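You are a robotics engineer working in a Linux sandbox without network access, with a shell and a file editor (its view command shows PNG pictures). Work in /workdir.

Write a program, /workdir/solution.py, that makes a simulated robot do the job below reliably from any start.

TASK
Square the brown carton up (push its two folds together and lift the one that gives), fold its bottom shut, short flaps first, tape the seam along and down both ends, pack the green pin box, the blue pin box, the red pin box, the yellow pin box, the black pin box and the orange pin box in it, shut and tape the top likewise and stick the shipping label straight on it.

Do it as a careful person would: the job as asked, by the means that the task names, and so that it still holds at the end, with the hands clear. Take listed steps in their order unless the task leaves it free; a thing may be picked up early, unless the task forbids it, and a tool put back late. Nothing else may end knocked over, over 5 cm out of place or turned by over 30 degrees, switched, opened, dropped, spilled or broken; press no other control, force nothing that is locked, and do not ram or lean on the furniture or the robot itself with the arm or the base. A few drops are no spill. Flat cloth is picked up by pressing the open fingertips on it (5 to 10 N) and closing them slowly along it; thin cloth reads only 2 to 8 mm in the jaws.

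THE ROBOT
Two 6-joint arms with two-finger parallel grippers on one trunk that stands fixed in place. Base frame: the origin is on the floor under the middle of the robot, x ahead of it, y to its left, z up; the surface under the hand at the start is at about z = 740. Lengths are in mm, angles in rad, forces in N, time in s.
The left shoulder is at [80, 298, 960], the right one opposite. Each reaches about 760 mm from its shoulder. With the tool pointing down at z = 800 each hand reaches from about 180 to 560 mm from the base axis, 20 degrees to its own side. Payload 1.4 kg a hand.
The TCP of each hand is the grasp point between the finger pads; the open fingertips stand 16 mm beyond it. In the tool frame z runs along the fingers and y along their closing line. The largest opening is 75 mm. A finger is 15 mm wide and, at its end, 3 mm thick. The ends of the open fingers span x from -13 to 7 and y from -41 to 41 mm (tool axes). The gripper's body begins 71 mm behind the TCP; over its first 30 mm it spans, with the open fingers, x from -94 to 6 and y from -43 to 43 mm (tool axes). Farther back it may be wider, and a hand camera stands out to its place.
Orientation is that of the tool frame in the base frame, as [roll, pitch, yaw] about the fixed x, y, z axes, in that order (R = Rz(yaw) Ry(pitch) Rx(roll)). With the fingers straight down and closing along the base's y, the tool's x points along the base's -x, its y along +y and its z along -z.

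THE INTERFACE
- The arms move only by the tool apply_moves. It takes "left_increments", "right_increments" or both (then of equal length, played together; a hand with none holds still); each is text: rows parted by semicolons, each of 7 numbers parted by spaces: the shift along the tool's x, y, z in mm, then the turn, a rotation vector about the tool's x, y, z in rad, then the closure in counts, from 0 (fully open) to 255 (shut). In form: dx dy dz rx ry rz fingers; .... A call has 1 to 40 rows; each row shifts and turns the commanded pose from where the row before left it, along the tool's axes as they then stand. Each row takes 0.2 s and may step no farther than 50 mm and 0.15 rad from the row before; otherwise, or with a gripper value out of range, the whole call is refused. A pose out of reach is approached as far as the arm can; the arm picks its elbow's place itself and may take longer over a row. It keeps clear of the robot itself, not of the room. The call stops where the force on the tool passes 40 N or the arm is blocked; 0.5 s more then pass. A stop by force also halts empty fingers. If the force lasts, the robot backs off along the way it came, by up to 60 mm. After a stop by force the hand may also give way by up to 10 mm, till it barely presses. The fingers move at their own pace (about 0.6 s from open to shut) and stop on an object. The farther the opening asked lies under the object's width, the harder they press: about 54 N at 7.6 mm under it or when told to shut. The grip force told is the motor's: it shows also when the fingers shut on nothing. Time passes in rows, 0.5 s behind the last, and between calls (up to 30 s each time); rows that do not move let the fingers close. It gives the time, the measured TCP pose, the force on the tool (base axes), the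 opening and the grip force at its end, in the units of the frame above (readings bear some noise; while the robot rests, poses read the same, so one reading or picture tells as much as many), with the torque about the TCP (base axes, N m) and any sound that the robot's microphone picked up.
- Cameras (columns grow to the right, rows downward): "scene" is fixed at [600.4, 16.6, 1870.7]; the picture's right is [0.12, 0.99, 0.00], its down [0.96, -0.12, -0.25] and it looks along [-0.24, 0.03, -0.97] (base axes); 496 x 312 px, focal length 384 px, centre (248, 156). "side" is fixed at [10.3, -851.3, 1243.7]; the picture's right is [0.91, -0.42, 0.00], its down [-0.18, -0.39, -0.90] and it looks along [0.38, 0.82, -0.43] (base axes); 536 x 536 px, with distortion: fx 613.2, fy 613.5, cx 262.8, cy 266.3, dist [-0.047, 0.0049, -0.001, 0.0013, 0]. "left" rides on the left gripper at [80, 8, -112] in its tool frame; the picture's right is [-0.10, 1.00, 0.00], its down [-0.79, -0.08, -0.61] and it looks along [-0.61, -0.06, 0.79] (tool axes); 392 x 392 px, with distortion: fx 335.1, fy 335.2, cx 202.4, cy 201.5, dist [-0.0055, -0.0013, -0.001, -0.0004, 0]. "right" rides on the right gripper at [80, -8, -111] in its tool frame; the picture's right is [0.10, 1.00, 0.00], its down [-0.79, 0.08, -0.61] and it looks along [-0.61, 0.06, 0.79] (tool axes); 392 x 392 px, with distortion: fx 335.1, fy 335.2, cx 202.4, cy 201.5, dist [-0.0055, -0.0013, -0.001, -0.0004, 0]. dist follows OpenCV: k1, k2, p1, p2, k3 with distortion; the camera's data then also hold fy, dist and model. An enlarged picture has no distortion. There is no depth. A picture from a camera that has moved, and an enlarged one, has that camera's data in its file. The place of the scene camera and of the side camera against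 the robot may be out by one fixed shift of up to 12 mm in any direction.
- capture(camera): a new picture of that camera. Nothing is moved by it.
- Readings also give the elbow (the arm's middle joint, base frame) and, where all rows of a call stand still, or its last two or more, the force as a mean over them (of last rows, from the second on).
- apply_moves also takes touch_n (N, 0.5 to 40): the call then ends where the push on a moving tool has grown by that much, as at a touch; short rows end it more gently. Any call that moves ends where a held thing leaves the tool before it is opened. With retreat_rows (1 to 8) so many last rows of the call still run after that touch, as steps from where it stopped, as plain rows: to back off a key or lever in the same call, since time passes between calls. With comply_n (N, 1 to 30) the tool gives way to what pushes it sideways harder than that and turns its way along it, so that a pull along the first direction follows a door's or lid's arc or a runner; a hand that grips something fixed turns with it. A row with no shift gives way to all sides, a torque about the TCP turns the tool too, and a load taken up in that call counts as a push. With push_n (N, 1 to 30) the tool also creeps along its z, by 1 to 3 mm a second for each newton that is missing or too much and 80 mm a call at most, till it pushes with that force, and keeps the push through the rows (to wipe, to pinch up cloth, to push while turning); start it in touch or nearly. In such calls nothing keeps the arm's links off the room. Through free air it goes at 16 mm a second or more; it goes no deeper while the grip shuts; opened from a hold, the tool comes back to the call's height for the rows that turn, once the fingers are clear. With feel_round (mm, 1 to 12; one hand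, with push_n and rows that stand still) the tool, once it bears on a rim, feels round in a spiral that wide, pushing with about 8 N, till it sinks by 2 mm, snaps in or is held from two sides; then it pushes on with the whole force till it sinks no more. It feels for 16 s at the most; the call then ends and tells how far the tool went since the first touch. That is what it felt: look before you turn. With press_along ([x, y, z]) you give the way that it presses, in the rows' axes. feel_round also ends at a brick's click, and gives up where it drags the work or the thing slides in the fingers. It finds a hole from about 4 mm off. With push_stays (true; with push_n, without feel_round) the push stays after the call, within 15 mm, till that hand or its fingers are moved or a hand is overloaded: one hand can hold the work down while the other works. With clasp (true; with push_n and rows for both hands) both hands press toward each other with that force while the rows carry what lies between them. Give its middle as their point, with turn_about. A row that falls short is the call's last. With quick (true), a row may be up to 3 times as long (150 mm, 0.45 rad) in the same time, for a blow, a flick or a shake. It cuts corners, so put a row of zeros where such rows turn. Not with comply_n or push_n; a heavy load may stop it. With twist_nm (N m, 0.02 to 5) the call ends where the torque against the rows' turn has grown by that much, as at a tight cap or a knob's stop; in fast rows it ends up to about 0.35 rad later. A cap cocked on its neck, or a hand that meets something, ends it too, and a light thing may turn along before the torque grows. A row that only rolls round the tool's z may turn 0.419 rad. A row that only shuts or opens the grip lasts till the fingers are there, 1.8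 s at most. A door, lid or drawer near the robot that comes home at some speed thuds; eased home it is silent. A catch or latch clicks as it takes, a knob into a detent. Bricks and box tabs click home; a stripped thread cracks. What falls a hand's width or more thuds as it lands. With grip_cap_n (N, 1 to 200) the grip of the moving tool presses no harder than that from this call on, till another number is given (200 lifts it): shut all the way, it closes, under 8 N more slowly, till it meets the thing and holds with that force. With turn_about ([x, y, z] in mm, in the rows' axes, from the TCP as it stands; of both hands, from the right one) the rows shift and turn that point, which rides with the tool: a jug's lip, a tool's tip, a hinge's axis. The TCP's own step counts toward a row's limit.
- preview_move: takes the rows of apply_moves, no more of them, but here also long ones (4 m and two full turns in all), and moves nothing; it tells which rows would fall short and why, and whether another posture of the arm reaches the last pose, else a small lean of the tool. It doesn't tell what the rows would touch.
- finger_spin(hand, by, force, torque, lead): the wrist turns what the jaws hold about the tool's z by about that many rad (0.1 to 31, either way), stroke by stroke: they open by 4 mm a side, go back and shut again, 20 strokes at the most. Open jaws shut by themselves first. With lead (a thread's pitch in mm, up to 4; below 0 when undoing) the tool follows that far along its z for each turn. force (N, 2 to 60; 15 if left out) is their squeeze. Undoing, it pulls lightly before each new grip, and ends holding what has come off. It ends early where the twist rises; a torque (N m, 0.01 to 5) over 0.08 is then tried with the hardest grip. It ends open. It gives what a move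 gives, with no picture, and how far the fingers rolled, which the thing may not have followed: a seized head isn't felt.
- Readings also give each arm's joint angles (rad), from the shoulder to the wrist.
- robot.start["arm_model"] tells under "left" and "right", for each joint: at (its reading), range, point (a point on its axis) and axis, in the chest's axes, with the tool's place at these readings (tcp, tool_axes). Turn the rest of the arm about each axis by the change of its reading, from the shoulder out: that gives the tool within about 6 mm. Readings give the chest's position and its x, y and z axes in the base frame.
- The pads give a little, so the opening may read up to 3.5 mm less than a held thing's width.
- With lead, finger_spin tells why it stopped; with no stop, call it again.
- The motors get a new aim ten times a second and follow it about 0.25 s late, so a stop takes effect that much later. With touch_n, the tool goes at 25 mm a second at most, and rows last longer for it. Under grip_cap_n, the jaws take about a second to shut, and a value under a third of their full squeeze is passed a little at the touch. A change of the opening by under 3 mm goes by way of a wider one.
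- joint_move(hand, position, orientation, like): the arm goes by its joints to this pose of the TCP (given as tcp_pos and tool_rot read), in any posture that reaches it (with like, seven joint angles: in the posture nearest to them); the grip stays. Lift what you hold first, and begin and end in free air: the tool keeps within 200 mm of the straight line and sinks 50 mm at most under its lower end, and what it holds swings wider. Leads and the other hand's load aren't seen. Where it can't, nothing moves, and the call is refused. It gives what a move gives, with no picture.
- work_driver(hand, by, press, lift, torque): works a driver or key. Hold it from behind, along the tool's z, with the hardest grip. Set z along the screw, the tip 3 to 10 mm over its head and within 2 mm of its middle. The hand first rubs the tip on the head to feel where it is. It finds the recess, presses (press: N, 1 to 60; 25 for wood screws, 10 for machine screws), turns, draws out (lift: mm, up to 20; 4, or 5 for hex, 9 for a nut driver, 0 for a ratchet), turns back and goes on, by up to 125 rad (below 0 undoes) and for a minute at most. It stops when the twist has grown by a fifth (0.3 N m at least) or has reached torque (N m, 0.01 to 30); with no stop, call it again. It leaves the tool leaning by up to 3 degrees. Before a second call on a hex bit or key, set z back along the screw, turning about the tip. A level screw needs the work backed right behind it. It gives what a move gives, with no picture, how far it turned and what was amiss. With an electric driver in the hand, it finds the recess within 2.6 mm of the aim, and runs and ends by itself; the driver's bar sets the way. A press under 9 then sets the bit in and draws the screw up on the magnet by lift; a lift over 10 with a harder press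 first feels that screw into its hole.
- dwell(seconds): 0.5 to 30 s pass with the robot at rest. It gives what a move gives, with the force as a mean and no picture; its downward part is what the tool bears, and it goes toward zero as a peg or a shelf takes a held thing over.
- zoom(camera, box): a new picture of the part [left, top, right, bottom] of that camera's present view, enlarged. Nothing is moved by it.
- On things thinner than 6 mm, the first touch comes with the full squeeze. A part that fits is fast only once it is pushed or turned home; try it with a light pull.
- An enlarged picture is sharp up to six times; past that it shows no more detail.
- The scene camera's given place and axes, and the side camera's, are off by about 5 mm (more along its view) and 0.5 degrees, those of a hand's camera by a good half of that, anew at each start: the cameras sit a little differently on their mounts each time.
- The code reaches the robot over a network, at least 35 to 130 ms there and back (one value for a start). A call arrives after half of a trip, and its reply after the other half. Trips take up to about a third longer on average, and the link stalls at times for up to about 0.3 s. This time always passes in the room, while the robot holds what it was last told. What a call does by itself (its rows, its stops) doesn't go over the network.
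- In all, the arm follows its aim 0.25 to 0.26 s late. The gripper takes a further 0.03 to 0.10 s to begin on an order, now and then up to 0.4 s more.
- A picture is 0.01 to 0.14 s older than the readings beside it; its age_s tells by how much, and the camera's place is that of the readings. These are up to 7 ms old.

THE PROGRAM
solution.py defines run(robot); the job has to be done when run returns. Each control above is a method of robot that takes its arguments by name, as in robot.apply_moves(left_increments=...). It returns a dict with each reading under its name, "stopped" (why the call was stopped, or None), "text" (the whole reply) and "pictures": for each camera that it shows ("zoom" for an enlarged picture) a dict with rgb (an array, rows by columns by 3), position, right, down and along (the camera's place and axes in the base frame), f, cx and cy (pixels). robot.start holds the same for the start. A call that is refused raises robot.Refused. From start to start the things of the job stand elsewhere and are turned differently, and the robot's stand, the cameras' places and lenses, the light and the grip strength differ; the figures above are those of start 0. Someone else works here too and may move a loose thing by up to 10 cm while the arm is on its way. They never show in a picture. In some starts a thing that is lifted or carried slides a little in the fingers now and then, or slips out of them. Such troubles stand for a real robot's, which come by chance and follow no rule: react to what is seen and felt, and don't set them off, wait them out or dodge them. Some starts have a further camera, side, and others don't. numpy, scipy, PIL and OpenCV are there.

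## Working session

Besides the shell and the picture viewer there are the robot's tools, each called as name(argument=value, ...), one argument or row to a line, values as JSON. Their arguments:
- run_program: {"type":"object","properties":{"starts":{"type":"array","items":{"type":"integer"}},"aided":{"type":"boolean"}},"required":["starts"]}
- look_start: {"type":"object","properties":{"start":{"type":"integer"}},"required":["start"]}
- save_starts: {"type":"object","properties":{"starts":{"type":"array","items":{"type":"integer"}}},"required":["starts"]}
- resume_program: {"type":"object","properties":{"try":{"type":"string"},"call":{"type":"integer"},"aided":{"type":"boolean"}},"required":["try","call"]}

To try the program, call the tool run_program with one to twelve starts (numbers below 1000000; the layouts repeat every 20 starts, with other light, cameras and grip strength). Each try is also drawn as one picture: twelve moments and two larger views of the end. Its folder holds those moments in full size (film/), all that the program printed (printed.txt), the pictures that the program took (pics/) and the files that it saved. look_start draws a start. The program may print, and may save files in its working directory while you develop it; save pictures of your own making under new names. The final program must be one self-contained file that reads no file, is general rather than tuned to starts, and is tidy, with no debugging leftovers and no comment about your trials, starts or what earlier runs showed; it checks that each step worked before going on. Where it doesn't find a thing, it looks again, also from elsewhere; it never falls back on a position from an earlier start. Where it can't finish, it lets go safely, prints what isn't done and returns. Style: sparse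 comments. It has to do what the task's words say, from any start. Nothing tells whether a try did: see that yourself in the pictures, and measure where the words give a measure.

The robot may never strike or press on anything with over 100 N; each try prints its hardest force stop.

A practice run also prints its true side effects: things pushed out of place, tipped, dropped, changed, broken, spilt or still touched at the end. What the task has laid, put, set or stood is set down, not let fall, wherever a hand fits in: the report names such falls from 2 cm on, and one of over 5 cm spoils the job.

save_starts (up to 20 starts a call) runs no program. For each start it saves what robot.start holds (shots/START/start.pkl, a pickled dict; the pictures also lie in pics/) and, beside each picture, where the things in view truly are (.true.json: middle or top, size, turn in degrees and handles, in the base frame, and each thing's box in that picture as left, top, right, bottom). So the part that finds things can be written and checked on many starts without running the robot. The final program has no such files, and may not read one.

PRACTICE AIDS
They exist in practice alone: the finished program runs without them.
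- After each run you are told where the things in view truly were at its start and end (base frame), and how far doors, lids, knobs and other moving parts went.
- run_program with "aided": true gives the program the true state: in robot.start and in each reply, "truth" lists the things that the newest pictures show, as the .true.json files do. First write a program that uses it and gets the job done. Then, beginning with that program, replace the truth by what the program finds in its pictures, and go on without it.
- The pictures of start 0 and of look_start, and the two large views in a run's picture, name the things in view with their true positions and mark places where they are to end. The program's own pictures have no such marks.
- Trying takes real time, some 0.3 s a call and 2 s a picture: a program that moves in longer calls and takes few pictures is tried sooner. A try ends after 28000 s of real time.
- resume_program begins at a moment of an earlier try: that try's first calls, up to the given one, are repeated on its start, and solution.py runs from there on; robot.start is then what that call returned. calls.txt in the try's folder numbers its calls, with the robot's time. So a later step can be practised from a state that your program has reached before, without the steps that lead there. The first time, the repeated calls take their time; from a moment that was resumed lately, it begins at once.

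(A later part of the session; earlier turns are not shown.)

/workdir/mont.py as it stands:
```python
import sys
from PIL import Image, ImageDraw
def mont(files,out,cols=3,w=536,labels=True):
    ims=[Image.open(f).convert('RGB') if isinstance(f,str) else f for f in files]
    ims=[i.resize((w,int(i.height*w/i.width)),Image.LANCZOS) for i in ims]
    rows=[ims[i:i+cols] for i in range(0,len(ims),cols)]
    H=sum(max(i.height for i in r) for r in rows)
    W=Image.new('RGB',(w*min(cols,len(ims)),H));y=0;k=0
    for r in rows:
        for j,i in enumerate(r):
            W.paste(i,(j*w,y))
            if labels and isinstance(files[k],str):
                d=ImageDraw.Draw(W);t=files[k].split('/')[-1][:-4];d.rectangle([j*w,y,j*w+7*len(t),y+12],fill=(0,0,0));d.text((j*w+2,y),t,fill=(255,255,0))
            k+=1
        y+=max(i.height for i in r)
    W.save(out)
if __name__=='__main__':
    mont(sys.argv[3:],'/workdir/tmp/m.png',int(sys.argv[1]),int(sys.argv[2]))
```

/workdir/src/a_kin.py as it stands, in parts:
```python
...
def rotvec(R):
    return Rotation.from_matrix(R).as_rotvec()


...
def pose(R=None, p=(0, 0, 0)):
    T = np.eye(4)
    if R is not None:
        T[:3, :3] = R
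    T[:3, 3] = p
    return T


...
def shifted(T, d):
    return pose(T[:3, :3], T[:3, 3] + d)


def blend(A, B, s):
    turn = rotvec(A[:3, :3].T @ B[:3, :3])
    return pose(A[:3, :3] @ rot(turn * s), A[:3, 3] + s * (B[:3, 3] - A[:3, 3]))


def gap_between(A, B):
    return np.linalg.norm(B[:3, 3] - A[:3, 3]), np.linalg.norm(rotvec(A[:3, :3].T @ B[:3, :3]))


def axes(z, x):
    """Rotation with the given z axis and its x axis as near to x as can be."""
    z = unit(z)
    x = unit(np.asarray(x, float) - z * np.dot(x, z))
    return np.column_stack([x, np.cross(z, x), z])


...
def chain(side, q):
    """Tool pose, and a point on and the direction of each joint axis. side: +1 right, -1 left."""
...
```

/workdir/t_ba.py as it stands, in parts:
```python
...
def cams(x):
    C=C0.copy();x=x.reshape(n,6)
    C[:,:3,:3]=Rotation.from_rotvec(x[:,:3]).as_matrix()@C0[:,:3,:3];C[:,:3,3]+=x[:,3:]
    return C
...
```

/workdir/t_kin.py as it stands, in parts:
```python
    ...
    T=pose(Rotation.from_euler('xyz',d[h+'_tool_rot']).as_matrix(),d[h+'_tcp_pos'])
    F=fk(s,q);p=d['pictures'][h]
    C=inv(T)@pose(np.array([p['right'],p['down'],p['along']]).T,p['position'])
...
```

```bash
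cd /workdir
cat > src/b_motion.py <<'E'


class Failed(Exception):
    pass


class Arm:
    """One arm. Poses handed in and out are true ones; the motors' frame differs by the joint offsets."""

    def __init__(self, name, start):
        self.name, self.side = name, 1 if name == "right" else -1
        self.offset, self.bias = np.zeros(6), np.zeros(6)
        self.fingers = 0
        self.take(start)
        self.cmd = self.read.copy()
        self.mount = inv(self.read) @ camera_pose(start["pictures"][name]) if name in start["pictures"] else None

    def take(self, reply):
        n = self.name
        self.read = pose(Rotation.from_euler("xyz", reply[n + "_tool_rot"]).as_matrix(), reply[n + "_tcp_pos"])
        self.q = np.array(reply[n + "_joint angles"])[[0, 1, 3, 4, 5, 6]]
        self.force = np.array(reply.get(n + "_mean force", reply[n + "_force"]), float)
        self.moment = np.array(reply[n + "_moment"], float)
        self.gap, self.squeeze = reply[n + "_finger_gap"], reply[n + "_gripper_force"]

    @property
    def now(self):
        return fk(self.side, self.q + self.offset)

    @property
    def aim(self):
        return fk(self.side, ik(self.side, self.cmd)[0] + self.offset - self.bias)

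    def motor(self, T):
        q = ik(self.side, T)[0] - self.offset + self.bias
        return fk(self.side, np.clip(q, Q_LOW + 0.004, Q_HIGH - 0.004))

    def margin(self, T):
        q, m = ik(self.side, T)
        q = q - self.offset
        return min(m + 0.03, (q - Q_LOW).min(), (Q_HIGH - q).min())


def camera_pose(picture):
    R = np.array([picture["right"], picture["down"], picture["along"]], float).T
    return pose(Rotation.from_matrix(R).as_matrix(), picture["position"])


def counts(opening):
    return int(round(min(255, max(0, 255 * (1 - opening / 75)))))


class Motion:
    def __init__(self, robot):
        self.robot = robot
        self.L, self.R = Arm("left", robot.start), Arm("right", robot.start)
        self.reply = robot.start

    def took(self, reply):
        self.reply = reply
        self.L.take(reply)
        self.R.take(reply)

    def play(self, plans, **options):
        """Sends motor poses, a row each. Returns why it stopped, or None."""
        total = len(next(iter(plans.values())))
        for first in range(0, total, 40):
            text = {}
            for arm, poses in plans.items():
                rows, last = [], arm.cmd
                for T in poses[first:first + 40]:
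                    D = inv(last) @ T
                    rows.append(" ".join(f"{v:.5f}" for v in [*D[:3, 3], *rotvec(D[:3, :3])]) + f" {arm.fingers}")
                    last = T
                text[arm.name + "_increments"] = ";".join(rows)
            self.took(self.robot.apply_moves(**text, **options))
            stopped = self.reply["stopped"]
            for arm, poses in plans.items():
                part = poses[first:first + 40]
                arm.cmd = nearest_on([arm.cmd] + part, arm.read) if stopped else part[-1]
            if stopped:
                return stopped
        return None

    def move(self, paths, step=30.0, turn=0.1, rest=0, **options):
        """Straight lines through true poses; the arms pass their waypoints together."""
        paths = {arm: [p] if isinstance(p, np.ndarray) else list(p) for arm, p in paths.items()}
        count = max(len(p) for p in paths.values())
        paths = {arm: [arm.aim] + p + p[-1:] * (count - len(p)) for arm, p in paths.items()}
        plans = {arm: [] for arm in paths}
        for k in range(count):
            gaps = np.array([gap_between(p[k], p[k + 1]) for p in paths.values()])
            n = max(1, math.ceil(max(gaps[:, 0].max() / step, gaps[:, 1].max() / turn) - 1e-6))
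            for arm, p in paths.items():
                plans[arm] += [arm.motor(blend(p[k], p[k + 1], (i + 1) / n)) for i in range(n)]
        return self.play(refined({arm: p + p[-1:] * rest for arm, p in plans.items()}), **options)

    def swing(self, goals, rate=0.11):
        """Goes by the joints, in free air."""
        ends = {arm: (ik(arm.side, arm.cmd)[0], ik(arm.side, arm.motor(T))[0]) for arm, T in goals.items()}
        n = max(1, math.ceil(max(abs(b - a).max() for a, b in ends.values()) / rate))
        return self.play(refined({arm: [fk(arm.side, a + (b - a) * (i + 1) / n) for i in range(n)]
                                  for arm, (a, b) in ends.items()}))

    def hold(self, *arms, rows=2, **options):
        return self.play({arm: [arm.cmd] * rows for arm in arms}, **options)

    def grip(self, arm, opening, **options):
        arm.fingers = counts(opening)
        return self.hold(arm, rows=1, **options)

    def settle(self, goals, tolerance=1.2, tries=3):
        """Trims the joint commands until the readings match the goals; for free air."""
        for _ in range(tries):
            off = {arm: T for arm, T in goals.items()
                   if gap_between(arm.now, T)[0] > tolerance or gap_between(arm.now, T)[1] > 0.012 * tolerance}
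            if not off:
                return
            for arm, T in off.items():
                error = ik(arm.side, T)[0] - arm.q - arm.offset
                arm.bias = np.clip(arm.bias + error, -0.25, 0.25)
            self.move(off)


def refined(plans):
    """Splits rows that are too long for the robot."""
    out = {arm: [] for arm in plans}
    last = {arm: arm.cmd for arm in plans}
    for k in range(len(next(iter(plans.values())))):
        gaps = np.array([gap_between(last[arm], p[k]) for arm, p in plans.items()])
        n = max(1, math.ceil(max(gaps[:, 0].max() / 48, gaps[:, 1].max() / 0.145)))
        for arm, p in plans.items():
            out[arm] += [blend(last[arm], p[k], (i + 1) / n) for i in range(n)]
            last[arm] = p[k]
    return out


def nearest_on(poses, T):
    """The pose on a polyline of poses that is nearest to T."""
    best, least = poses[0], math.inf
    for A, B in zip(poses, poses[1:]):
        d = np.r_[B[:3, 3] - A[:3, 3], 100 * rotvec(B[:3, :3] @ A[:3, :3].T)]
        e = np.r_[T[:3, 3] - A[:3, 3], 100 * rotvec(T[:3, :3] @ A[:3, :3].T)]
        s = min(1.0, max(0.0, d @ e / (d @ d + 1e-9)))
        miss = np.linalg.norm(e - s * d)
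        if miss < least:
            best, least = blend(A, B, s), miss
    return best
E
cat > dev.py <<'E'
# development harness: exec'd by the experiment solution.py
import glob as _g, pickle, time, os, sys, traceback
for _f in sorted(_g.glob('/workdir/src/*.py')): exec(compile(open(_f).read(),_f,'exec'))
from PIL import Image
np.set_printoptions(precision=1,suppress=True,linewidth=200)
_log=open('log.txt','a')
def log(*a):
    print(*a,file=_log,flush=True)
class Counting:
    def __init__(s,robot,n=0): s.r=robot;s.n=n;s.start=robot.start;s.Refused=robot.Refused;s.t=robot.start.get('t',0)
    def __getattr__(s,k):
        f=getattr(s.r,k)
        def g(**kw):
            s.n+=1
            r=f(**kw)
            s.t=r.get('t',s.t)
            if r.get('stopped'): log('   STOP',s.n,r['stopped'][:110])
            if 'sound' in r or 'heard' in r.get('text',''): log('   SOUND',s.n,r.get('sound'),[l for l in r['text'].split('\n') if 'heard' in l or 'sound' in l])
            if 'short' in r.get('text',''): log('   TEXT',s.n,[l for l in r['text'].split('\n') if 'short' in l][0][:200])
            return r
        return g
def save(j,name):
    d={k:v for k,v in j.__dict__.items() if k not in('robot','L','R','reply')}
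    pickle.dump((j.robot.n,d,j.L.__dict__,j.R.__dict__),open(f'ck_{name}.pkl','wb'));log('CHECKPOINT',name,'call',j.robot.n,'t',j.robot.t)
def load(cls,robot,path):
    n,d,l,r=pickle.load(open('/workdir/runs/'+path+'.pkl','rb'))
    j=cls.__new__(cls);j.__dict__.update(d);j.robot=Counting(robot,n);j.reply=robot.start
    j.L=Arm.__new__(Arm);j.L.__dict__.update(l);j.R=Arm.__new__(Arm);j.R.__dict__.update(r)
    return j
_k=[0]
def shot(j,name,centre,size=250,cams=('side',)):
    """zoom on a world point; returns truth list"""
    out=None
    for cam in cams:
        p=j.cams[cam];c=at(inv(camera_pose(p)),centre);u=p['f']*c[:2]/c[2]+[p['cx'],p['cy']];h=p['f']*size/c[2]
        H,W=p['shape'][:2];hx=h*W/H
        box=[int(max(0,u[0]-hx)),int(max(0,u[1]-h)),int(min(W,u[0]+hx)),int(min(H,u[1]+h))]
        r=j.robot.zoom(camera=cam,box=box);_k[0]+=1
        Image.fromarray(r['pictures']['zoom']['rgb']).save(f's{_k[0]:02d}_{name}_{cam}.png');out=r.get('truth')
    return out
def hshot(j,name,arm):
    r=j.robot.capture(camera=arm.name);_k[0]+=1
    Image.fromarray(r['pictures'][arm.name]['rgb']).save(f's{_k[0]:02d}_{name}_{arm.name}.png');return r
def cams_of(robot): return {c:{**{k:v for k,v in p.items() if k!='rgb'},'shape':p['rgb'].shape} for c,p in robot.start['pictures'].items()}
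def state(j,tag='',arms=None):
    log(tag,'n',j.robot.n,*[f"| {a.name[0]} now {a.now[:3,3]} aim-now {a.aim[:3,3]-a.now[:3,3]} dr {deg(rotvec(a.aim[:3,:3]@a.now[:3,:3].T))} F {a.force} gap {a.gap}" for a in arms or (j.L,j.R)])
def brief(T):
    s=[]
    for t in T or []:
        n=t['name'].replace('brown carton','C')
        if 'now' in t: s.append(f"{''.join(w[0] for w in n.split()[1:])}{'' if 'wall' in n else ''}={t['now']:.0f}" if 'wall' not in n else f"{n.split()[1]}W={t['now']:.0f}")
        elif n in('C','red tape gun'): s.append(f"{n}{[int(v) for v in t['centre']]} yaw{t['yaw']:.0f} tilt{t['tilt']}")
    return ' '.join(s)
E
cat > solution.py <<'E'
exec(open('/workdir/dev.py').read())
def run(robot):
    j=Motion(Counting(robot));j.cams=cams_of(robot);L,R=j.L,j.R
    L.offset=rad([.67,-.1,-1.32,1.54,2.75,1.43]);R.offset=rad([.03,.01,.42,.59,-.62,-1.58])
    p=vec(330,-520,930)
    j.swing({R:pose(DOWN,p)})
    for yaw,op in [(-25,75),(-115,75),(-115,0),(-25,0),(65,0)]:
        R.fingers=counts(op)
        T=pose(rz(rad(yaw))@DOWN,p);j.move({R:T});j.settle({R:T});state(j,f'yaw{yaw}',[R])
        shot(j,f'y{yaw}',p+[0,0,70],135)
        if op==0 and yaw==-25: hshot(j,'shut',R)
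    T=pose(DOWN,[300,-370,860]);j.move({R:T});j.move({R:shifted(T,[-30,0,-85])})
    j.move({R:shifted(T,[-30,0,-125])},step=4,touch_n=3);state(j,'touch',[R])
    T=R.aim
    for d in [(0,0,-10),(0,0,-20),(0,0,-40),(10,0,-40),(-10,0,-40),(0,10,-40),(0,-10,-40),(0,0,30)]:
        j.move({R:shifted(T,d)},rest=3);state(j,str(d),[R])
        _,P,A=chain(1,R.q);tau=np.array([np.dot(np.cross((R.read[:3,3]-P[i])/1000,R.force)+R.moment,A[i]) for i in range(6)])
        log('   tau',np.round(tau,2).tolist(),'dq',np.round(ik(1,R.cmd)[0]-R.q,3).tolist())
E
```

```text
(no output)
```

run_program(
  starts=[0],
  aided=true,
)

```text
start 0: the program ran to its end; ended at 42 s after 31 calls; force stops 1, the hardest at 44 N; side effects: none; picture: runs/005_start0/film.png
truly, at the start (base frame, mm): brown carton middle [435.0, 86.0, 742.0], turned -84.0 degrees; pin box middle [315.0, 317.0, 755.0], turned -93.0 degrees; brown carton inside top [393.0, 82.0, 823.0], turned -84.0 degrees; pin box middle [355.0, 459.0, 755.0], turned -163.0 degrees; pin box middle [396.0, 262.0, 755.0], turned -49.0 degrees; pin box middle [507.0, 438.0, 755.0], turned -114.0 degrees; pin box middle [525.0, 305.0, 755.0], turned -119.0 degrees; pin box middle [601.0, 437.0, 755.0], turned -71.0 degrees; shipping label middle [326.0, -472.0, 815.0], turned -85.0 degrees; brown carton front bottom flap middle [347.0, 78.0, 742.0], turned to 0.0 degrees (shut 90.0, open 0.0); brown carton left bottom flap middle [347.0, 108.0, 748.0], turned to 0.0 degrees (shut 90.0, open 0.0); brown carton back bottom flap middle [362.0, -81.0, 751.0], turned to 0.0 degrees (shut 90.0, open 0.0); brown carton right bottom flap middle [369.0, -111.0, 745.0], turned to -0.0 degrees (shut 90.0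, open 0.0); brown carton left wall middle [432.0, 116.0, 748.0], turned to 2.0 degrees (shut 90.0, open 0.0); brown carton back wall middle [451.0, -73.0, 751.0], turned to 178.0 degrees (shut 90.0, open 0.0); brown carton right wall middle [454.0, -103.0, 745.0], turned to 2.0 degrees (shut 90.0, open 0.0)
truly, at the end (base frame, mm): brown carton middle [435.0, 86.0, 742.0], turned -84.0 degrees; pin box middle [315.0, 317.0, 755.0], turned -93.0 degrees; brown carton inside top [393.0, 82.0, 823.0], turned -84.0 degrees; pin box middle [355.0, 459.0, 755.0], turned -163.0 degrees; pin box middle [396.0, 262.0, 755.0], turned -49.0 degrees; pin box middle [507.0, 438.0, 755.0], turned -114.0 degrees; pin box middle [525.0, 305.0, 755.0], turned -119.0 degrees; pin box middle [601.0, 437.0, 755.0], turned -71.0 degrees; shipping label middle [326.0, -472.0, 815.0], turned -85.0 degrees; label feeder middle [352.0, -469.0, 777.0], turned -85.0 degrees; red tape gun middle [457.0, -279.0, 769.0], turned -5.0 degrees; brown carton right bottom flap middle [369.0, -111.0, 745.0], turned to -0.0 degrees (shut 90.0, open 0.0); brown carton back bottom flap middle [362.0, -81.0, 751.0], turned to 0.0 degrees (shut 90.0, open 0.0); brown carton left bottom flap middle [347.0, 108.0, 748.0], turned to 0.0 degrees (shut 90.0, open 0.0); brown carton right wall middle [454.0, -103.0, 745.0], turned to 2.0 degrees (shut 90.0, open 0.0); brown carton front bottom flap middle [347.0, 78.0, 742.0], turned to 0.0 degrees (shut 90.0, open 0.0)
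truly, parts that move: brown carton front bottom flap turns from 90 (shut) to 0 (open) degrees: 0 at the start, 0 to 0 on the way, 0 at the end; brown carton left bottom flap turns from 90 (shut) to 0 (open) degrees: 0 at the start, 0 to 0 on the way, 0 at the end; brown carton back bottom flap turns from 90 (shut) to 0 (open) degrees: 0 at the start, 0 to 0 on the way, 0 at the end; brown carton right bottom flap turns from 90 (shut) to 0 (open) degrees: -0 at the start, -0 to -0 on the way, -0 at the end; brown carton left wall turns from 90 (shut) to 0 (open) degrees: 2 at the start, 2 to 2 on the way, 2 at the end; brown carton back wall turns from 90 (shut) to 0 (open) degrees: 178 at the start, 178 to 178 on the way, 178 at the end; brown carton right wall turns from 90 (shut) to 0 (open) degrees: 2 at the start, 2 to 2 on the way, 2 at the end; brown carton left top flap turns from 90 (shut) to 0 (open) degrees: 0 at the start, 0 to 0 on the way, 0 at the end
```

```bash
cd /workdir; cat > show.sh <<'E'
#!/bin/bash
# show.sh COLS WIDTH : log + montage of the newest run's s*.png
d=$(ls -d /workdir/runs/*/ | tail -1); cd $d; echo $d; cut -c1-${3:-260} log.txt; ls s[0-9]*.png >/dev/null 2>&1 && python3 /workdir/mont.py $1 $2 s[0-9]*.png; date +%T
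E
chmod +x show.sh; ./show.sh 3 500
```

```text
/workdir/runs/005_start0/
yaw-25 n 5 | r now [ 330.1 -520.1  929.2] aim-now [-0.1  0.1  0.8] dr [-0.  -0.1 -0. ] F [-0.8  0.5 -0.5] gap 75.0
yaw-115 n 8 | r now [ 330.4 -520.4  931. ] aim-now [-0.4  0.4 -1. ] dr [0.2 0.2 0.1] F [ 0.9 -0.9  0.3] gap 75.0
yaw-115 n 10 | r now [ 330.2 -520.1  930.6] aim-now [-0.2  0.1 -0.6] dr [0.1 0.1 0.4] F [ 0.8 -0.6  0. ] gap 0.0
yaw-25 n 14 | r now [ 329.8 -519.3  930.2] aim-now [ 0.2 -0.7 -0.2] dr [-0.1 -0.   0.1] F [-0.9  0.5 -0.1] gap 0.0
yaw65 n 19 | r now [ 330.4 -519.9  929.7] aim-now [-0.4 -0.1  0.3] dr [ 0.1 -0.1 -0.2] F [ 0.7 -1.  -0.5] gap 0.0
   STOP 23 stopped in row 8 (right hand): the force on the tool changed by as much as was asked; the commanded pose now l
touch n 23 | r now [ 272.  -370.1  755.9] aim-now [-2.   0.1 -2.9] dr [-0.2  0.2 -0.4] F [1.2 1.2 0.5] gap 0.0
(0, 0, -10) n 24 | r now [ 272.9 -370.4  754.4] aim-now [ -2.9   0.4 -11.5] dr [-0.1  0.4 -0.4] F [-0.4  0.7 11.4] gap 0.0
   tau [0.1, -2.24, -0.92, 0.59, 0.04, 0.04] dq [0.002, 0.027, 0.015, -0.042, 0.004, -0.001]
(0, 0, -20) n 25 | r now [ 273.4 -370.5  753.9] aim-now [ -3.4   0.5 -21. ] dr [-0.2  0.2 -0.4] F [-1.   1.4 22.1] gap 0.0
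   tau [0.21, -4.28, -1.66, 1.25, 0.1, 0.07] dq [0.002, 0.059, 0.025, -0.09, 0.004, -0.001]
   STOP 26 stopped in row 2 (right hand): the force on the tool passed its limit at 44 N (the readings are from after the
(0, 0, -40) n 26 | r now [ 267.7 -369.2  756.2] aim-now [  2.3  -0.8 -23.2] dr [-0.7 -2.2 -0.3] F [0.1 0.2 0.9] gap 0.0
   tau [0.01, -0.16, -0.07, 0.07, 0.0, 0.05] dq [0.002, 0.049, 0.044, -0.141, 0.002, -0.003]
(10, 0, -40) n 27 | r now [ 271.6 -368.9  754.4] aim-now [  8.4  -1.1 -41.4] dr [-1.  -4.1 -0.3] F [-2.   1.  24.4] gap 0.0
   tau [0.06, -4.77, -1.42, 1.73, 0.17, 0.05] dq [0.004, 0.107, 0.051, -0.239, -0.001, 0.0]
(-10, 0, -40) n 28 | r now [ 269.7 -370.1  753.9] aim-now [ -9.7   0.1 -40.9] dr [-0.3 -1.2 -0.1] F [ 1.7  2.2 27.7] gap 0.0
   tau [0.63, -6.0, -3.32, 0.89, -0.07, 0.05] dq [-0.009, 0.113, 0.077, -0.22, -0.001, -0.016]
(0, 10, -40) n 29 | r now [ 270.8 -367.5  753.8] aim-now [ -0.8   7.5 -40.8] dr [ 0.9 -2.1 -0.4] F [-1.1 -0.9 26.3] gap 0.0
   tau [-0.26, -5.42, -2.36, 1.24, 0.48, -0.09] dq [0.013, 0.117, 0.056, -0.212, -0.024, 0.01]
(0, -10, -40) n 30 | r now [ 269.9 -371.6  754.1] aim-now [  0.1  -8.4 -41.1] dr [-2.4 -2.  -0.3] F [-0.1  3.6 25.2] gap 0.0
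   tau [0.77, -5.17, -2.1, 1.32, -0.41, 0.17] dq [-0.011, 0.118, 0.05, -0.221, 0.03, -0.014]
(0, 0, 30) n 31 | r now [ 269.  -371.1  799. ] aim-now [  1.    1.1 -16. ] dr [-1.2 -1.3 -0.3] F [-0.  -0.6 -0.7] gap 0.0
   tau [-0.1, 0.13, 0.04, -0.06, 0.06, -0.04] dq [0.016, 0.014, 0.047, -0.096, 0.015, 0.011]
15:52:31
```

View /workdir/tmp/m.png

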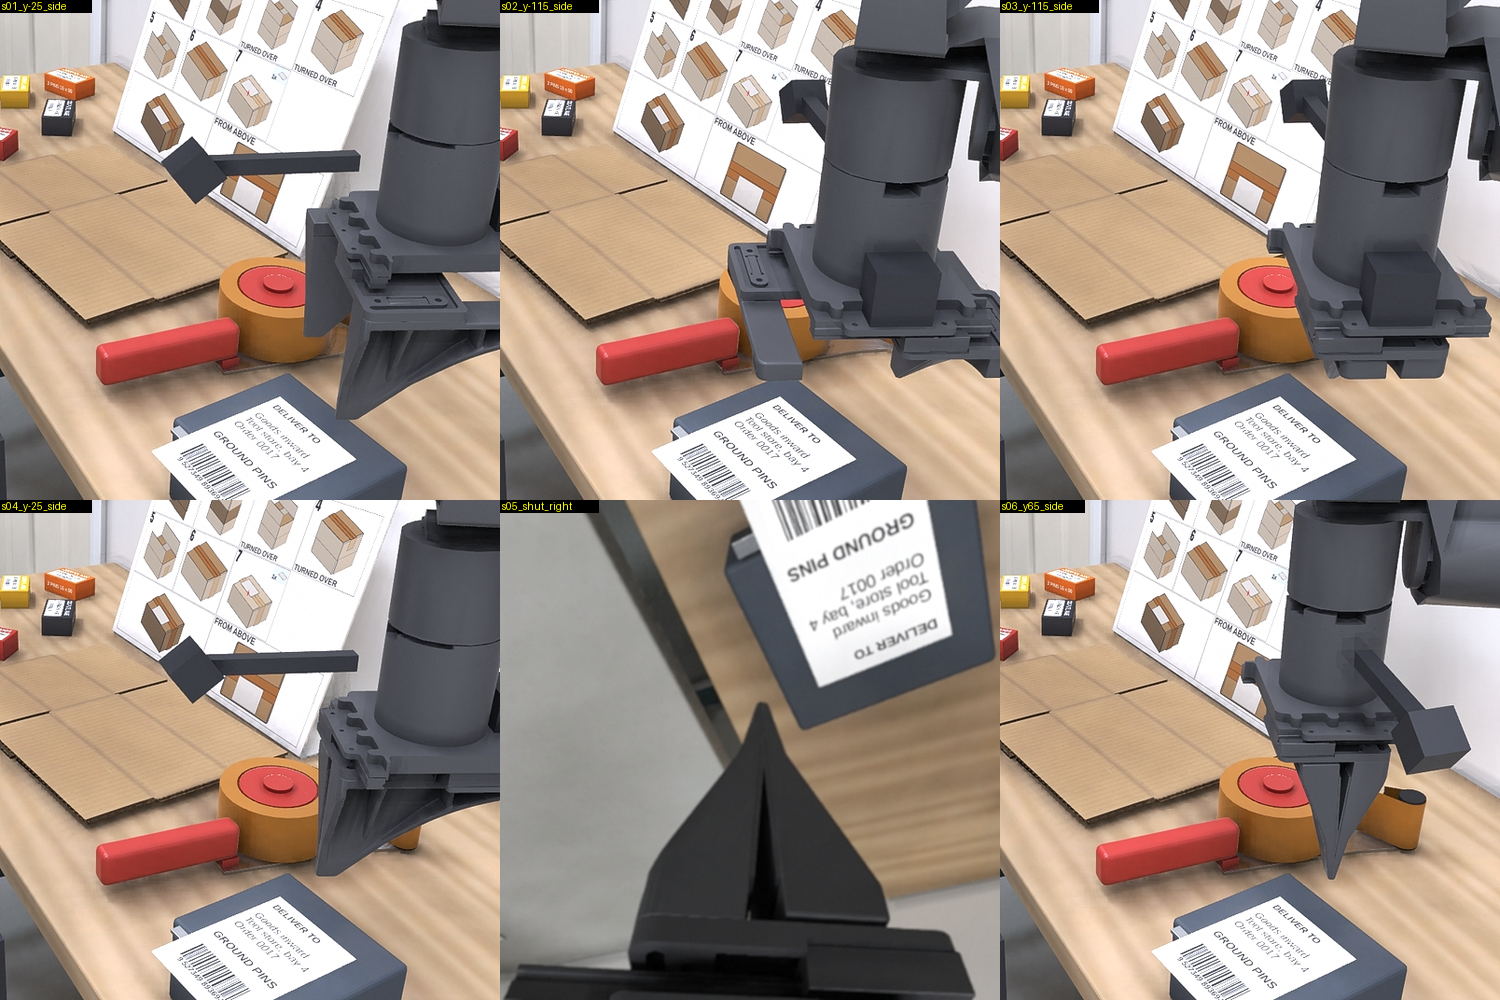

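```bash
cd /workdir
cat >> dev.py <<'E'
def tip(p,z,x,back=16):
    Rm=axes(z,x);return pose(Rm,np.asarray(p,float)-back*Rm[:,2])
def fresh(robot,cls=None):
    j=(cls or Motion)(Counting(robot));j.cams=cams_of(robot)
    j.L.offset=rad([.67,-.1,-1.32,1.54,2.75,1.43]);j.R.offset=rad([.03,.01,.42,.59,-.62,-1.58])
    return j
E
cat > solution.py <<'E'
exec(open('/workdir/dev.py').read())
def run(robot):
    j=fresh(robot);L,R=j.L,j.R
    F=pose(rz(rad(6)),[435,86,740]);u,v=F[:3,0],F[:3,1]
    def lt(y,z,a=40): return tip(at(F,[0,y,z]),-v*np.sin(rad(a))-Z*np.cos(rad(a)),-u)
    def rt(y,z,a=40): return tip(at(F,[0,y,z]),v*np.sin(rad(a))-Z*np.cos(rad(a)),-u)
    def look(n): log(n,brief(shot(j,n,at(F,[0,-50,60]),230)));state(j,n)
    L.fingers=R.fingers=255
    j.swing({L:lt(120,120,30),R:rt(-290,120,30)})
    G={L:lt(120,20,30),R:rt(-285,20,30)};j.move(G);j.settle(G)
    j.move({L:lt(120,-15,30)},step=3,touch_n=3);zl=at(inv(F)@L.now,[0,0,16])[2]
    j.move({R:rt(-285,-15,30)},step=3,touch_n=3);zr=at(inv(F)@R.now,[0,0,16])[2]
    log('z',zl,zr);look('down')
    j.move({L:lt(113,zl-1,30),R:rt(-262,zr+1,30)},step=4);look('in')
    for th in [10,30,60,90,105]:
        prev=locals().get('prev',0)
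        P=[]
        for t in np.arange(prev+5,th+1,5):
            r=150-t*0.15
            P.append(rt(-110-r*np.cos(rad(t))-5*np.sin(rad(t)),zr+r*np.sin(rad(t)),30+t*.4))
        j.move({R:P},step=10);prev=th
        look(f'a{th}')
    T=R.aim
    j.move({R:shifted(T,-v*60)},step=8);look('rel')
    robot.dwell(seconds=5);j.robot.n+=1;look('rel5')
E
```

```text
(no output)
```

run_program(
  starts=[0],
  aided=true,
)

```text
start 0: the program ran to its end; ended at 33 s after 24 calls; force stops 0; side effects: pk carton left is still touched; picture: runs/006_start0/film.png
truly, at the start (base frame, mm): brown carton middle [435.0, 86.0, 742.0], turned -84.0 degrees; pin box middle [315.0, 317.0, 755.0], turned -93.0 degrees; brown carton inside top [393.0, 82.0, 823.0], turned -84.0 degrees; pin box middle [355.0, 459.0, 755.0], turned -163.0 degrees; pin box middle [396.0, 262.0, 755.0], turned -49.0 degrees; pin box middle [507.0, 438.0, 755.0], turned -114.0 degrees; pin box middle [525.0, 305.0, 755.0], turned -119.0 degrees; pin box middle [601.0, 437.0, 755.0], turned -71.0 degrees; shipping label middle [326.0, -472.0, 815.0], turned -85.0 degrees; brown carton front bottom flap middle [347.0, 78.0, 742.0], turned to 0.0 degrees (shut 90.0, open 0.0); brown carton left bottom flap middle [347.0, 108.0, 748.0], turned to 0.0 degrees (shut 90.0, open 0.0); brown carton back bottom flap middle [362.0, -81.0, 751.0], turned to 0.0 degrees (shut 90.0, open 0.0); brown carton right bottom flap middle [369.0, -111.0, 745.0], turned to -0.0 degrees (shut 90.0, open 0.0); brown carton left wall middle [432.0, 116.0, 748.0], turned to 2.0 degrees (shut 90.0, open 0.0); brown carton back wall middle [451.0, -73.0, 751.0], turned to 178.0 degrees (shut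 90.0, open 0.0); brown carton right wall middle [454.0, -103.0, 745.0], turned to 2.0 degrees (shut 90.0, open 0.0)
truly, at the end (base frame, mm): brown carton middle [435.0, 85.0, 742.0], turned -84.0 degrees; pin box middle [315.0, 317.0, 755.0], turned -93.0 degrees; brown carton inside top [393.0, 81.0, 823.0], turned -84.0 degrees; pin box middle [355.0, 459.0, 755.0], turned -163.0 degrees; pin box middle [396.0, 262.0, 755.0], turned -49.0 degrees; pin box middle [507.0, 438.0, 755.0], turned -114.0 degrees; pin box middle [525.0, 305.0, 755.0], turned -119.0 degrees; pin box middle [601.0, 437.0, 755.0], turned -71.0 degrees; shipping label middle [326.0, -472.0, 815.0], turned -85.0 degrees; brown carton left wall middle [432.0, 115.0, 748.0], turned to 2.0 degrees (shut 90.0, open 0.0); brown carton left bottom flap middle [347.0, 107.0, 748.0], turned to 0.0 degrees (shut 90.0, open 0.0); brown carton left top flap middle [516.0, 124.0, 748.0], turned to 0.0 degrees (shut 90.0, open 0.0); brown carton front bottom flap middle [346.0, 76.0, 742.0], turned to 0.0 degrees (shut 90.0, open 0.0); brown carton front top flap middle [523.0, 94.0, 742.0], turned to 0.0 degrees (shut 90.0, open 0.0); brown carton back wall middle [451.0, -74.0, 751.0], turned to 178.0 degrees (shut 90.0, open 0.0); brown carton right wall middle [454.0, -104.0, 745.0], turned to 2.0 degrees (shut 90.0, open 0.0)
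truly, parts that move: brown carton front bottom flap turns from 90 (shut) to 0 (open) degrees: 0 at the start, 0 to 0 on the way, 0 at the end; brown carton left bottom flap turns from 90 (shut) to 0 (open) degrees: 0 at the start, 0 to 0 on the way, 0 at the end; brown carton back bottom flap turns from 90 (shut) to 0 (open) degrees: 0 at the start, 0 to 0 on the way, 0 at the end; brown carton right bottom flap turns from 90 (shut) to 0 (open) degrees: -0 at the start, -0 to -0 on the way, -0 at the end; brown carton left wall turns from 90 (shut) to 0 (open) degrees: 2 at the start, 2 to 2 on the way, 2 at the end; brown carton back wall turns from 90 (shut) to 0 (open) degrees: 178 at the start, 178 to 178 on the way, 178 at the end; brown carton right wall turns from 90 (shut) to 0 (open) degrees: 2 at the start, 2 to 2 on the way, 2 at the end; brown carton left top flap turns from 90 (shut) to 0 (open) degrees: 0 at the start, 0 to 0 on the way, 0 at the end
```

```bash
cd /workdir; ./show.sh 3 440
```

```text
/workdir/runs/006_start0/
   STOP 6 stopped in row 7 (left hand): the force on the tool changed by as much as was asked; the commanded pose now li
   STOP 7 stopped in row 5 (right hand): the force on the tool changed by as much as was asked; the commanded pose now l
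z 9.909150286660799 21.764458686928894
down C[435, 86, 742] yaw-84 tilt0 red tape gun[455, -288, 769] yaw-4 tilt0 leftW=2 rightW=2 lbf=0 ltf=0 backW=178 rbf=-0
down n 8 | l now [422.5 211.  762.9] aim-now [-0.9  2.2  3.1] dr [ 1.3 -0.2 -0.1] F [-0.5 -0.5 -1. ] gap 0.3 | r now [ 468.7 -199.5  775.4] aim-now [-3.1 -5.9 -1.5] dr [-1.8  0.5  0.2] F [-2.3  0.3  0.3] gap 0.0
in C[435, 86, 742] yaw-84 tilt0 rightW=2 leftW=2 red tape gun[455, -288, 769] yaw-4 tilt0 backW=178 rtf=-0 lbf=0 ltf=0
in n 10 | l now [424.2 206.4 762.9] aim-now [-1.8 -0.  -0.2] dr [ 1.4 -0.  -0.3] F [0.  0.9 0.9] gap 0.3 | r now [ 467.2 -179.4  775.7] aim-now [-4.  -3.1  0.9] dr [-1.7  0.2  0.2] F [ 3.1 -0.3 -1.2] gap 0.0
a10 C[435, 86, 742] yaw-84 tilt0 rightW=2 leftW=2 backW=178 red tape gun[455, -288, 769] yaw-4 tilt0 rtf=-0 lbf=0 ltf=0
a10 n 12 | l now [424.2 206.4 762.9] aim-now [-1.8 -0.  -0.2] dr [ 1.4 -0.  -0.3] F [-0.4  0.5  0.7] gap 0.3 | r now [ 462.  -174.2  794.6] aim-now [ 0.9 -4.4  6.2] dr [-0.9 -0.5  0.4] F [ 1.3 -0.1 -1. ] gap 0.0
a30 C[435, 86, 742] yaw-84 tilt0 leftW=2 rightW=2 lbf=0 ltf=0 backW=178 rtf=-0 red tape gun[455, -288, 769] yaw-4 tilt0
a30 n 14 | l now [424.  205.6 762.9] aim-now [-1.6  0.7 -0.2] dr [ 1.4 -0.  -0.2] F [-0.5  0.9  0.5] gap 0.3 | r now [ 460.5 -161.8  839.5] aim-now [ 0.6 -0.1  6.9] dr [-0.9 -0.1  0.3] F [ 0.4 -0.9 -1.4] gap 0.0
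a60 C[435, 86, 742] yaw-84 tilt0 leftW=2 lbf=0 ltf=0 backW=178 rightW=2 fbf=0 ftf=0
a60 n 16 | l now [424.4 205.6 762.9] aim-now [-2.1  0.7 -0.1] dr [ 1.4  0.1 -0.2] F [0.2 1.5 0.2] gap 0.3 | r now [ 459.2 -115.2  890.6] aim-now [-3.6  4.5  2.7] dr [-0.8  0.4  0.6] F [-2.3 -0.5 -0.2] gap 0.0
a90 C[435, 86, 742] yaw-84 tilt0 leftW=2 lbf=0 ltf=0 fbf=0 ftf=0 backW=178 rightW=2
a90 n 18 | l now [424.4 205.6 762.9] aim-now [-2.1  0.7 -0.1] dr [ 1.4  0.1 -0.2] F [-1.   0.3 -0.2] gap 0.3 | r now [456.7 -45.8 905. ] aim-now [-8.2  2.9 -0.2] dr [-0.6  1.2  1.9] F [ 2.5 -0.1 -1.1] gap 0.0
a105 C[435, 86, 742] yaw-84 tilt0 leftW=2 lbf=0 ltf=0 fbf=0 ftf=0 backW=178 btf=0
a105 n 20 | l now [424.4 205.6 762.9] aim-now [-2.1  0.7 -0.1] dr [ 1.4  0.1 -0.2] F [0.1 0.3 0. ] gap 0.3 | r now [458.4  -8.7 910. ] aim-now [-13.4  -0.1 -13.6] dr [-1.4  2.4  2.6] F [ 0.4 -0.6  0.5] gap 0.0
rel C[435, 85, 742] yaw-84 tilt0 leftW=2 lbf=0 ltf=0 fbf=0 ftf=0 backW=178 rightW=2
rel n 22 | l now [424.4 205.6 762.9] aim-now [-2.1  0.7 -0.1] dr [ 1.4  0.1 -0.2] F [0.2 0.9 0.9] gap 0.3 | r now [456.8 -66.9 904.4] aim-now [-5.6 -1.6 -8. ] dr [-0.8  1.8  1.5] F [-1.8  0.1 -0.5] gap 0.0
rel5 C[435, 85, 742] yaw-84 tilt0 leftW=2 lbf=0 ltf=0 fbf=0 ftf=0 backW=178 rightW=2
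rel5 n 24 | l now [424.4 205.6 762.9] aim-now [-2.1  0.7 -0.1] dr [ 1.4  0.1 -0.2] F [0.2 0.9 0.9] gap 0.3 | r now [456.8 -66.9 904.4] aim-now [-5.6 -1.6 -8. ] dr [-0.8  1.8  1.5] F [-1.8  0.1 -0.5] gap 0.0
15:55:10
```

View /workdir/tmp/m.png

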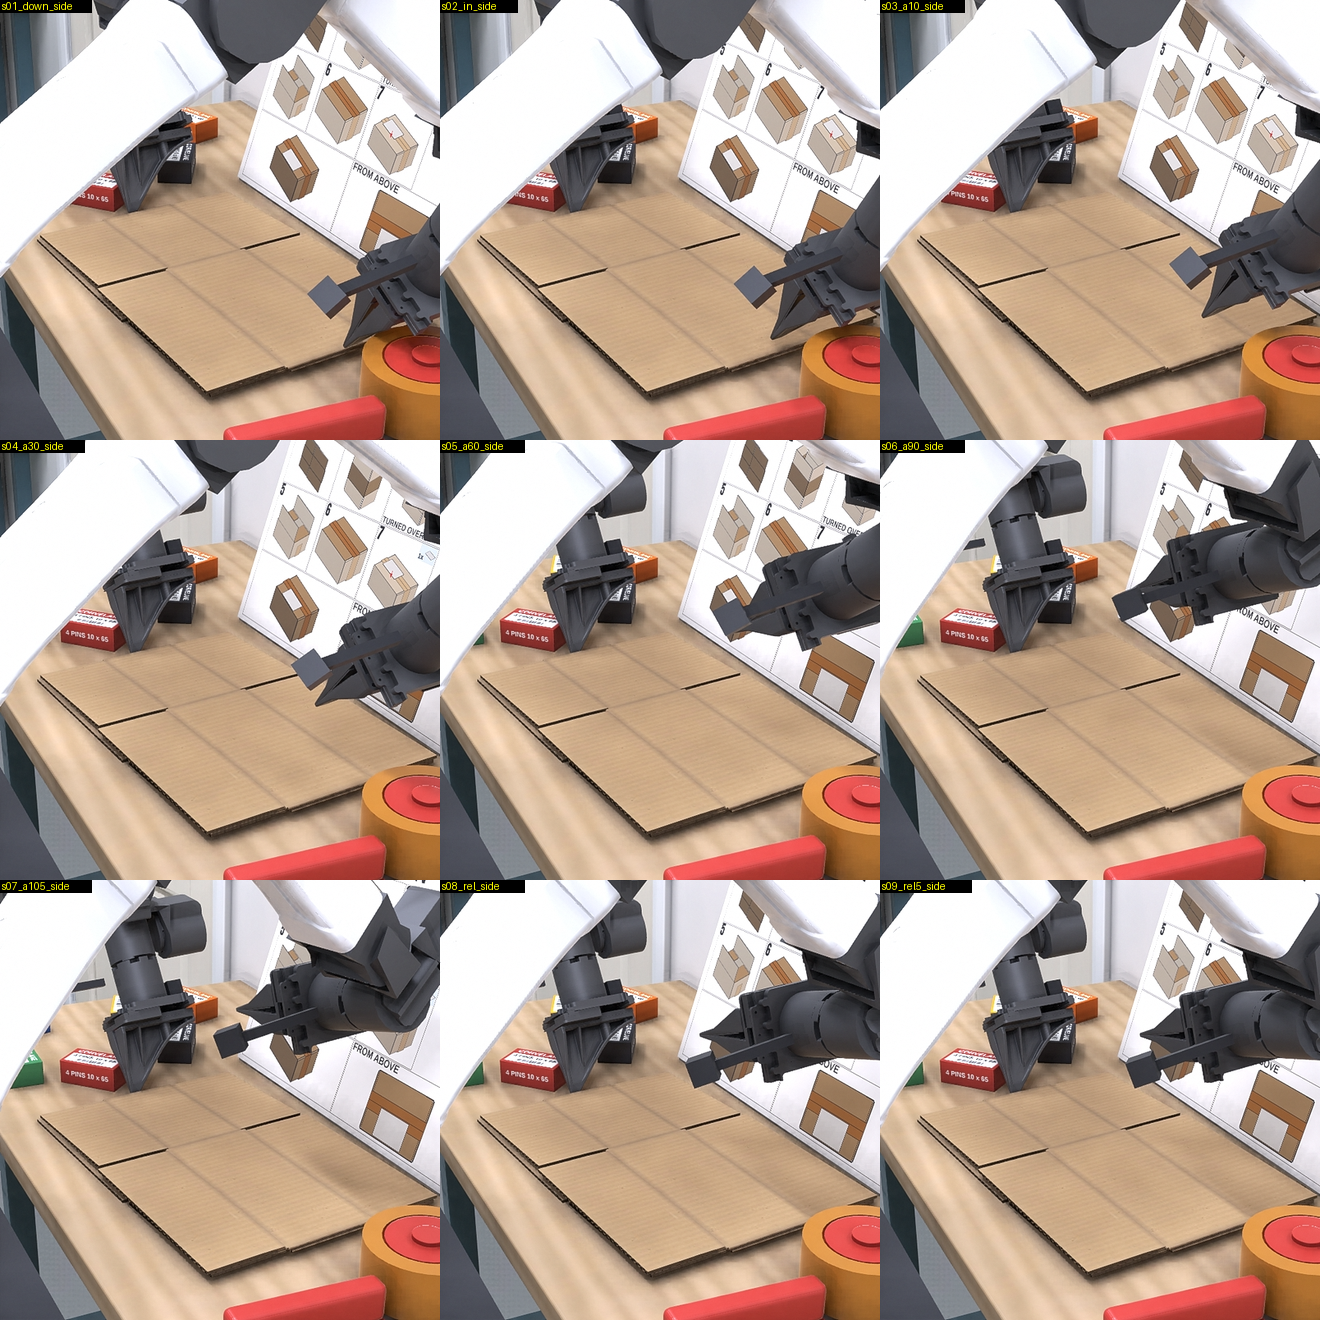

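```bash
cd /workdir; cat > solution.py <<'E'
exec(open('/workdir/dev.py').read())
def run(robot):
    j=fresh(robot);L,R=j.L,j.R
    F=pose(rz(rad(6)),[435,86,740]);u,v=F[:3,0],F[:3,1]
    def lt(y,z,a=12): return tip(at(F,[0,y,z]),-v*np.sin(rad(a))-Z*np.cos(rad(a)),-u)
    def rt(y,z,a=12): return tip(at(F,[0,y,z]),v*np.sin(rad(a))-Z*np.cos(rad(a)),-u)
    def look(n): log(n,brief(shot(j,n,at(F,[0,-50,60]),230)));state(j,n)
    L.fingers=R.fingers=255
    j.swing({L:lt(125,120),R:rt(-285,120)})
    G={L:lt(125,20),R:rt(-283,20)};j.move(G);j.settle(G)
    j.move({L:lt(125,-8),R:rt(-283,-8)},step=6);zl=at(inv(F)@L.now,[0,0,16])[2];zr=at(inv(F)@R.now,[0,0,16])[2]
    log('z',zl,zr);look('down')
    j.move({L:lt(125,zl),R:rt(-283,zr)})
    j.move({L:lt(97,zl-1),R:rt(-255,zr-1)},step=4);look('in')
    prev=0
    for th in [15,30,60,90,105]:
        P=[];Q=[]
        for t in np.arange(prev+5,th+1,5):
            r=145-t*0.15
            P.append(rt(-110-r*np.cos(rad(t))-5*np.sin(rad(t)),zr+r*np.sin(rad(t)),12+min(t*.6,38)))
            Q.append(lt(97+min(t,60)*.25,zl-1,12+max(0,t-50)*.45))
        j.move({R:P,L:Q},step=10);prev=th
        look(f'a{th}')
    save(j,'over')
    T=R.aim
    j.move({R:shifted(T,-v*60)},step=8);look('rel')
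    j.robot.dwell(seconds=5);look('rel5')
E
```

```text
(no output)
```

run_program(
  starts=[0],
  aided=true,
)

```text
start 0: the program ran to its end; ended at 32 s after 24 calls; force stops 0; side effects: pk carton left is still touched; pk carton right is still touched; picture: runs/007_start0/film.png
truly, at the start (base frame, mm): brown carton middle [435.0, 86.0, 742.0], turned -84.0 degrees; pin box middle [315.0, 317.0, 755.0], turned -93.0 degrees; brown carton inside top [393.0, 82.0, 823.0], turned -84.0 degrees; pin box middle [355.0, 459.0, 755.0], turned -163.0 degrees; pin box middle [396.0, 262.0, 755.0], turned -49.0 degrees; pin box middle [507.0, 438.0, 755.0], turned -114.0 degrees; pin box middle [525.0, 305.0, 755.0], turned -119.0 degrees; pin box middle [601.0, 437.0, 755.0], turned -71.0 degrees; shipping label middle [326.0, -472.0, 815.0], turned -85.0 degrees; brown carton front bottom flap middle [347.0, 78.0, 742.0], turned to 0.0 degrees (shut 90.0, open 0.0); brown carton left bottom flap middle [347.0, 108.0, 748.0], turned to 0.0 degrees (shut 90.0, open 0.0); brown carton back bottom flap middle [362.0, -81.0, 751.0], turned to 0.0 degrees (shut 90.0, open 0.0); brown carton right bottom flap middle [369.0, -111.0, 745.0], turned to -0.0 degrees (shut 90.0, open 0.0); brown carton left wall middle [432.0, 116.0, 748.0], turned to 2.0 degrees (shut 90.0, open 0.0); brown carton back wall middle [451.0, -73.0, 751.0], turned to 178.0 degrees (shut 90.0, open 0.0); brown carton right wall middle [454.0, -103.0, 745.0], turned to 2.0 degrees (shut 90.0, open 0.0)
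truly, at the end (base frame, mm): brown carton middle [435.0, 155.0, 773.0], turned -82.0 degrees; pin box middle [315.0, 317.0, 755.0], turned -93.0 degrees; brown carton inside top [390.0, 172.0, 851.0], turned -82.0 degrees; pin box middle [355.0, 459.0, 755.0], turned -163.0 degrees; pin box middle [444.0, 313.0, 755.0], turned -58.0 degrees; pin box middle [507.0, 438.0, 755.0], turned -114.0 degrees; pin box middle [522.0, 328.0, 755.0], turned -123.0 degrees; pin box middle [601.0, 437.0, 755.0], turned -71.0 degrees; shipping label middle [326.0, -472.0, 815.0], turned -85.0 degrees; brown carton left wall middle [431.0, 185.0, 770.0], turned to 2.0 degrees (shut 90.0, open 0.0); brown carton right wall middle [460.0, -25.0, 829.0], turned to 2.0 degrees (shut 90.0, open 0.0); brown carton left bottom flap middle [347.0, 174.0, 770.0], turned to 0.0 degrees (shut 90.0, open 0.0); brown carton left top flap middle [515.0, 197.0, 770.0], turned to 0.0 degrees (shut 90.0, open 0.0); brown carton back wall middle [455.0, 6.0, 827.0], turned to 178.0 degrees (shut 90.0, open 0.0); brown carton right bottom flap middle [375.0, -36.0, 829.0], turned to -0.0 degrees (shut 90.0, open 0.0); brown carton front bottom flap middle [347.0, 143.0, 773.0], turned to 0.0 degrees (shut 90.0, open 0.0)
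truly, parts that move: brown carton front bottom flap turns from 90 (shut) to 0 (open) degrees: 0 at the start, 0 to 0 on the way, 0 at the end; brown carton left bottom flap turns from 90 (shut) to 0 (open) degrees: 0 at the start, 0 to 0 on the way, 0 at the end; brown carton back bottom flap turns from 90 (shut) to 0 (open) degrees: 0 at the start, 0 to 0 on the way, 0 at the end; brown carton right bottom flap turns from 90 (shut) to 0 (open) degrees: -0 at the start, -0 to -0 on the way, -0 at the end; brown carton left wall turns from 90 (shut) to 0 (open) degrees: 2 at the start, 2 to 2 on the way, 2 at the end; brown carton back wall turns from 90 (shut) to 0 (open) degrees: 178 at the start, 178 to 178 on the way, 178 at the end; brown carton right wall turns from 90 (shut) to 0 (open) degrees: 2 at the start, 2 to 2 on the way, 2 at the end; brown carton left top flap turns from 90 (shut) to 0 (open) degrees: 0 at the start, 0 to 0 on the way, 0 at the end
```

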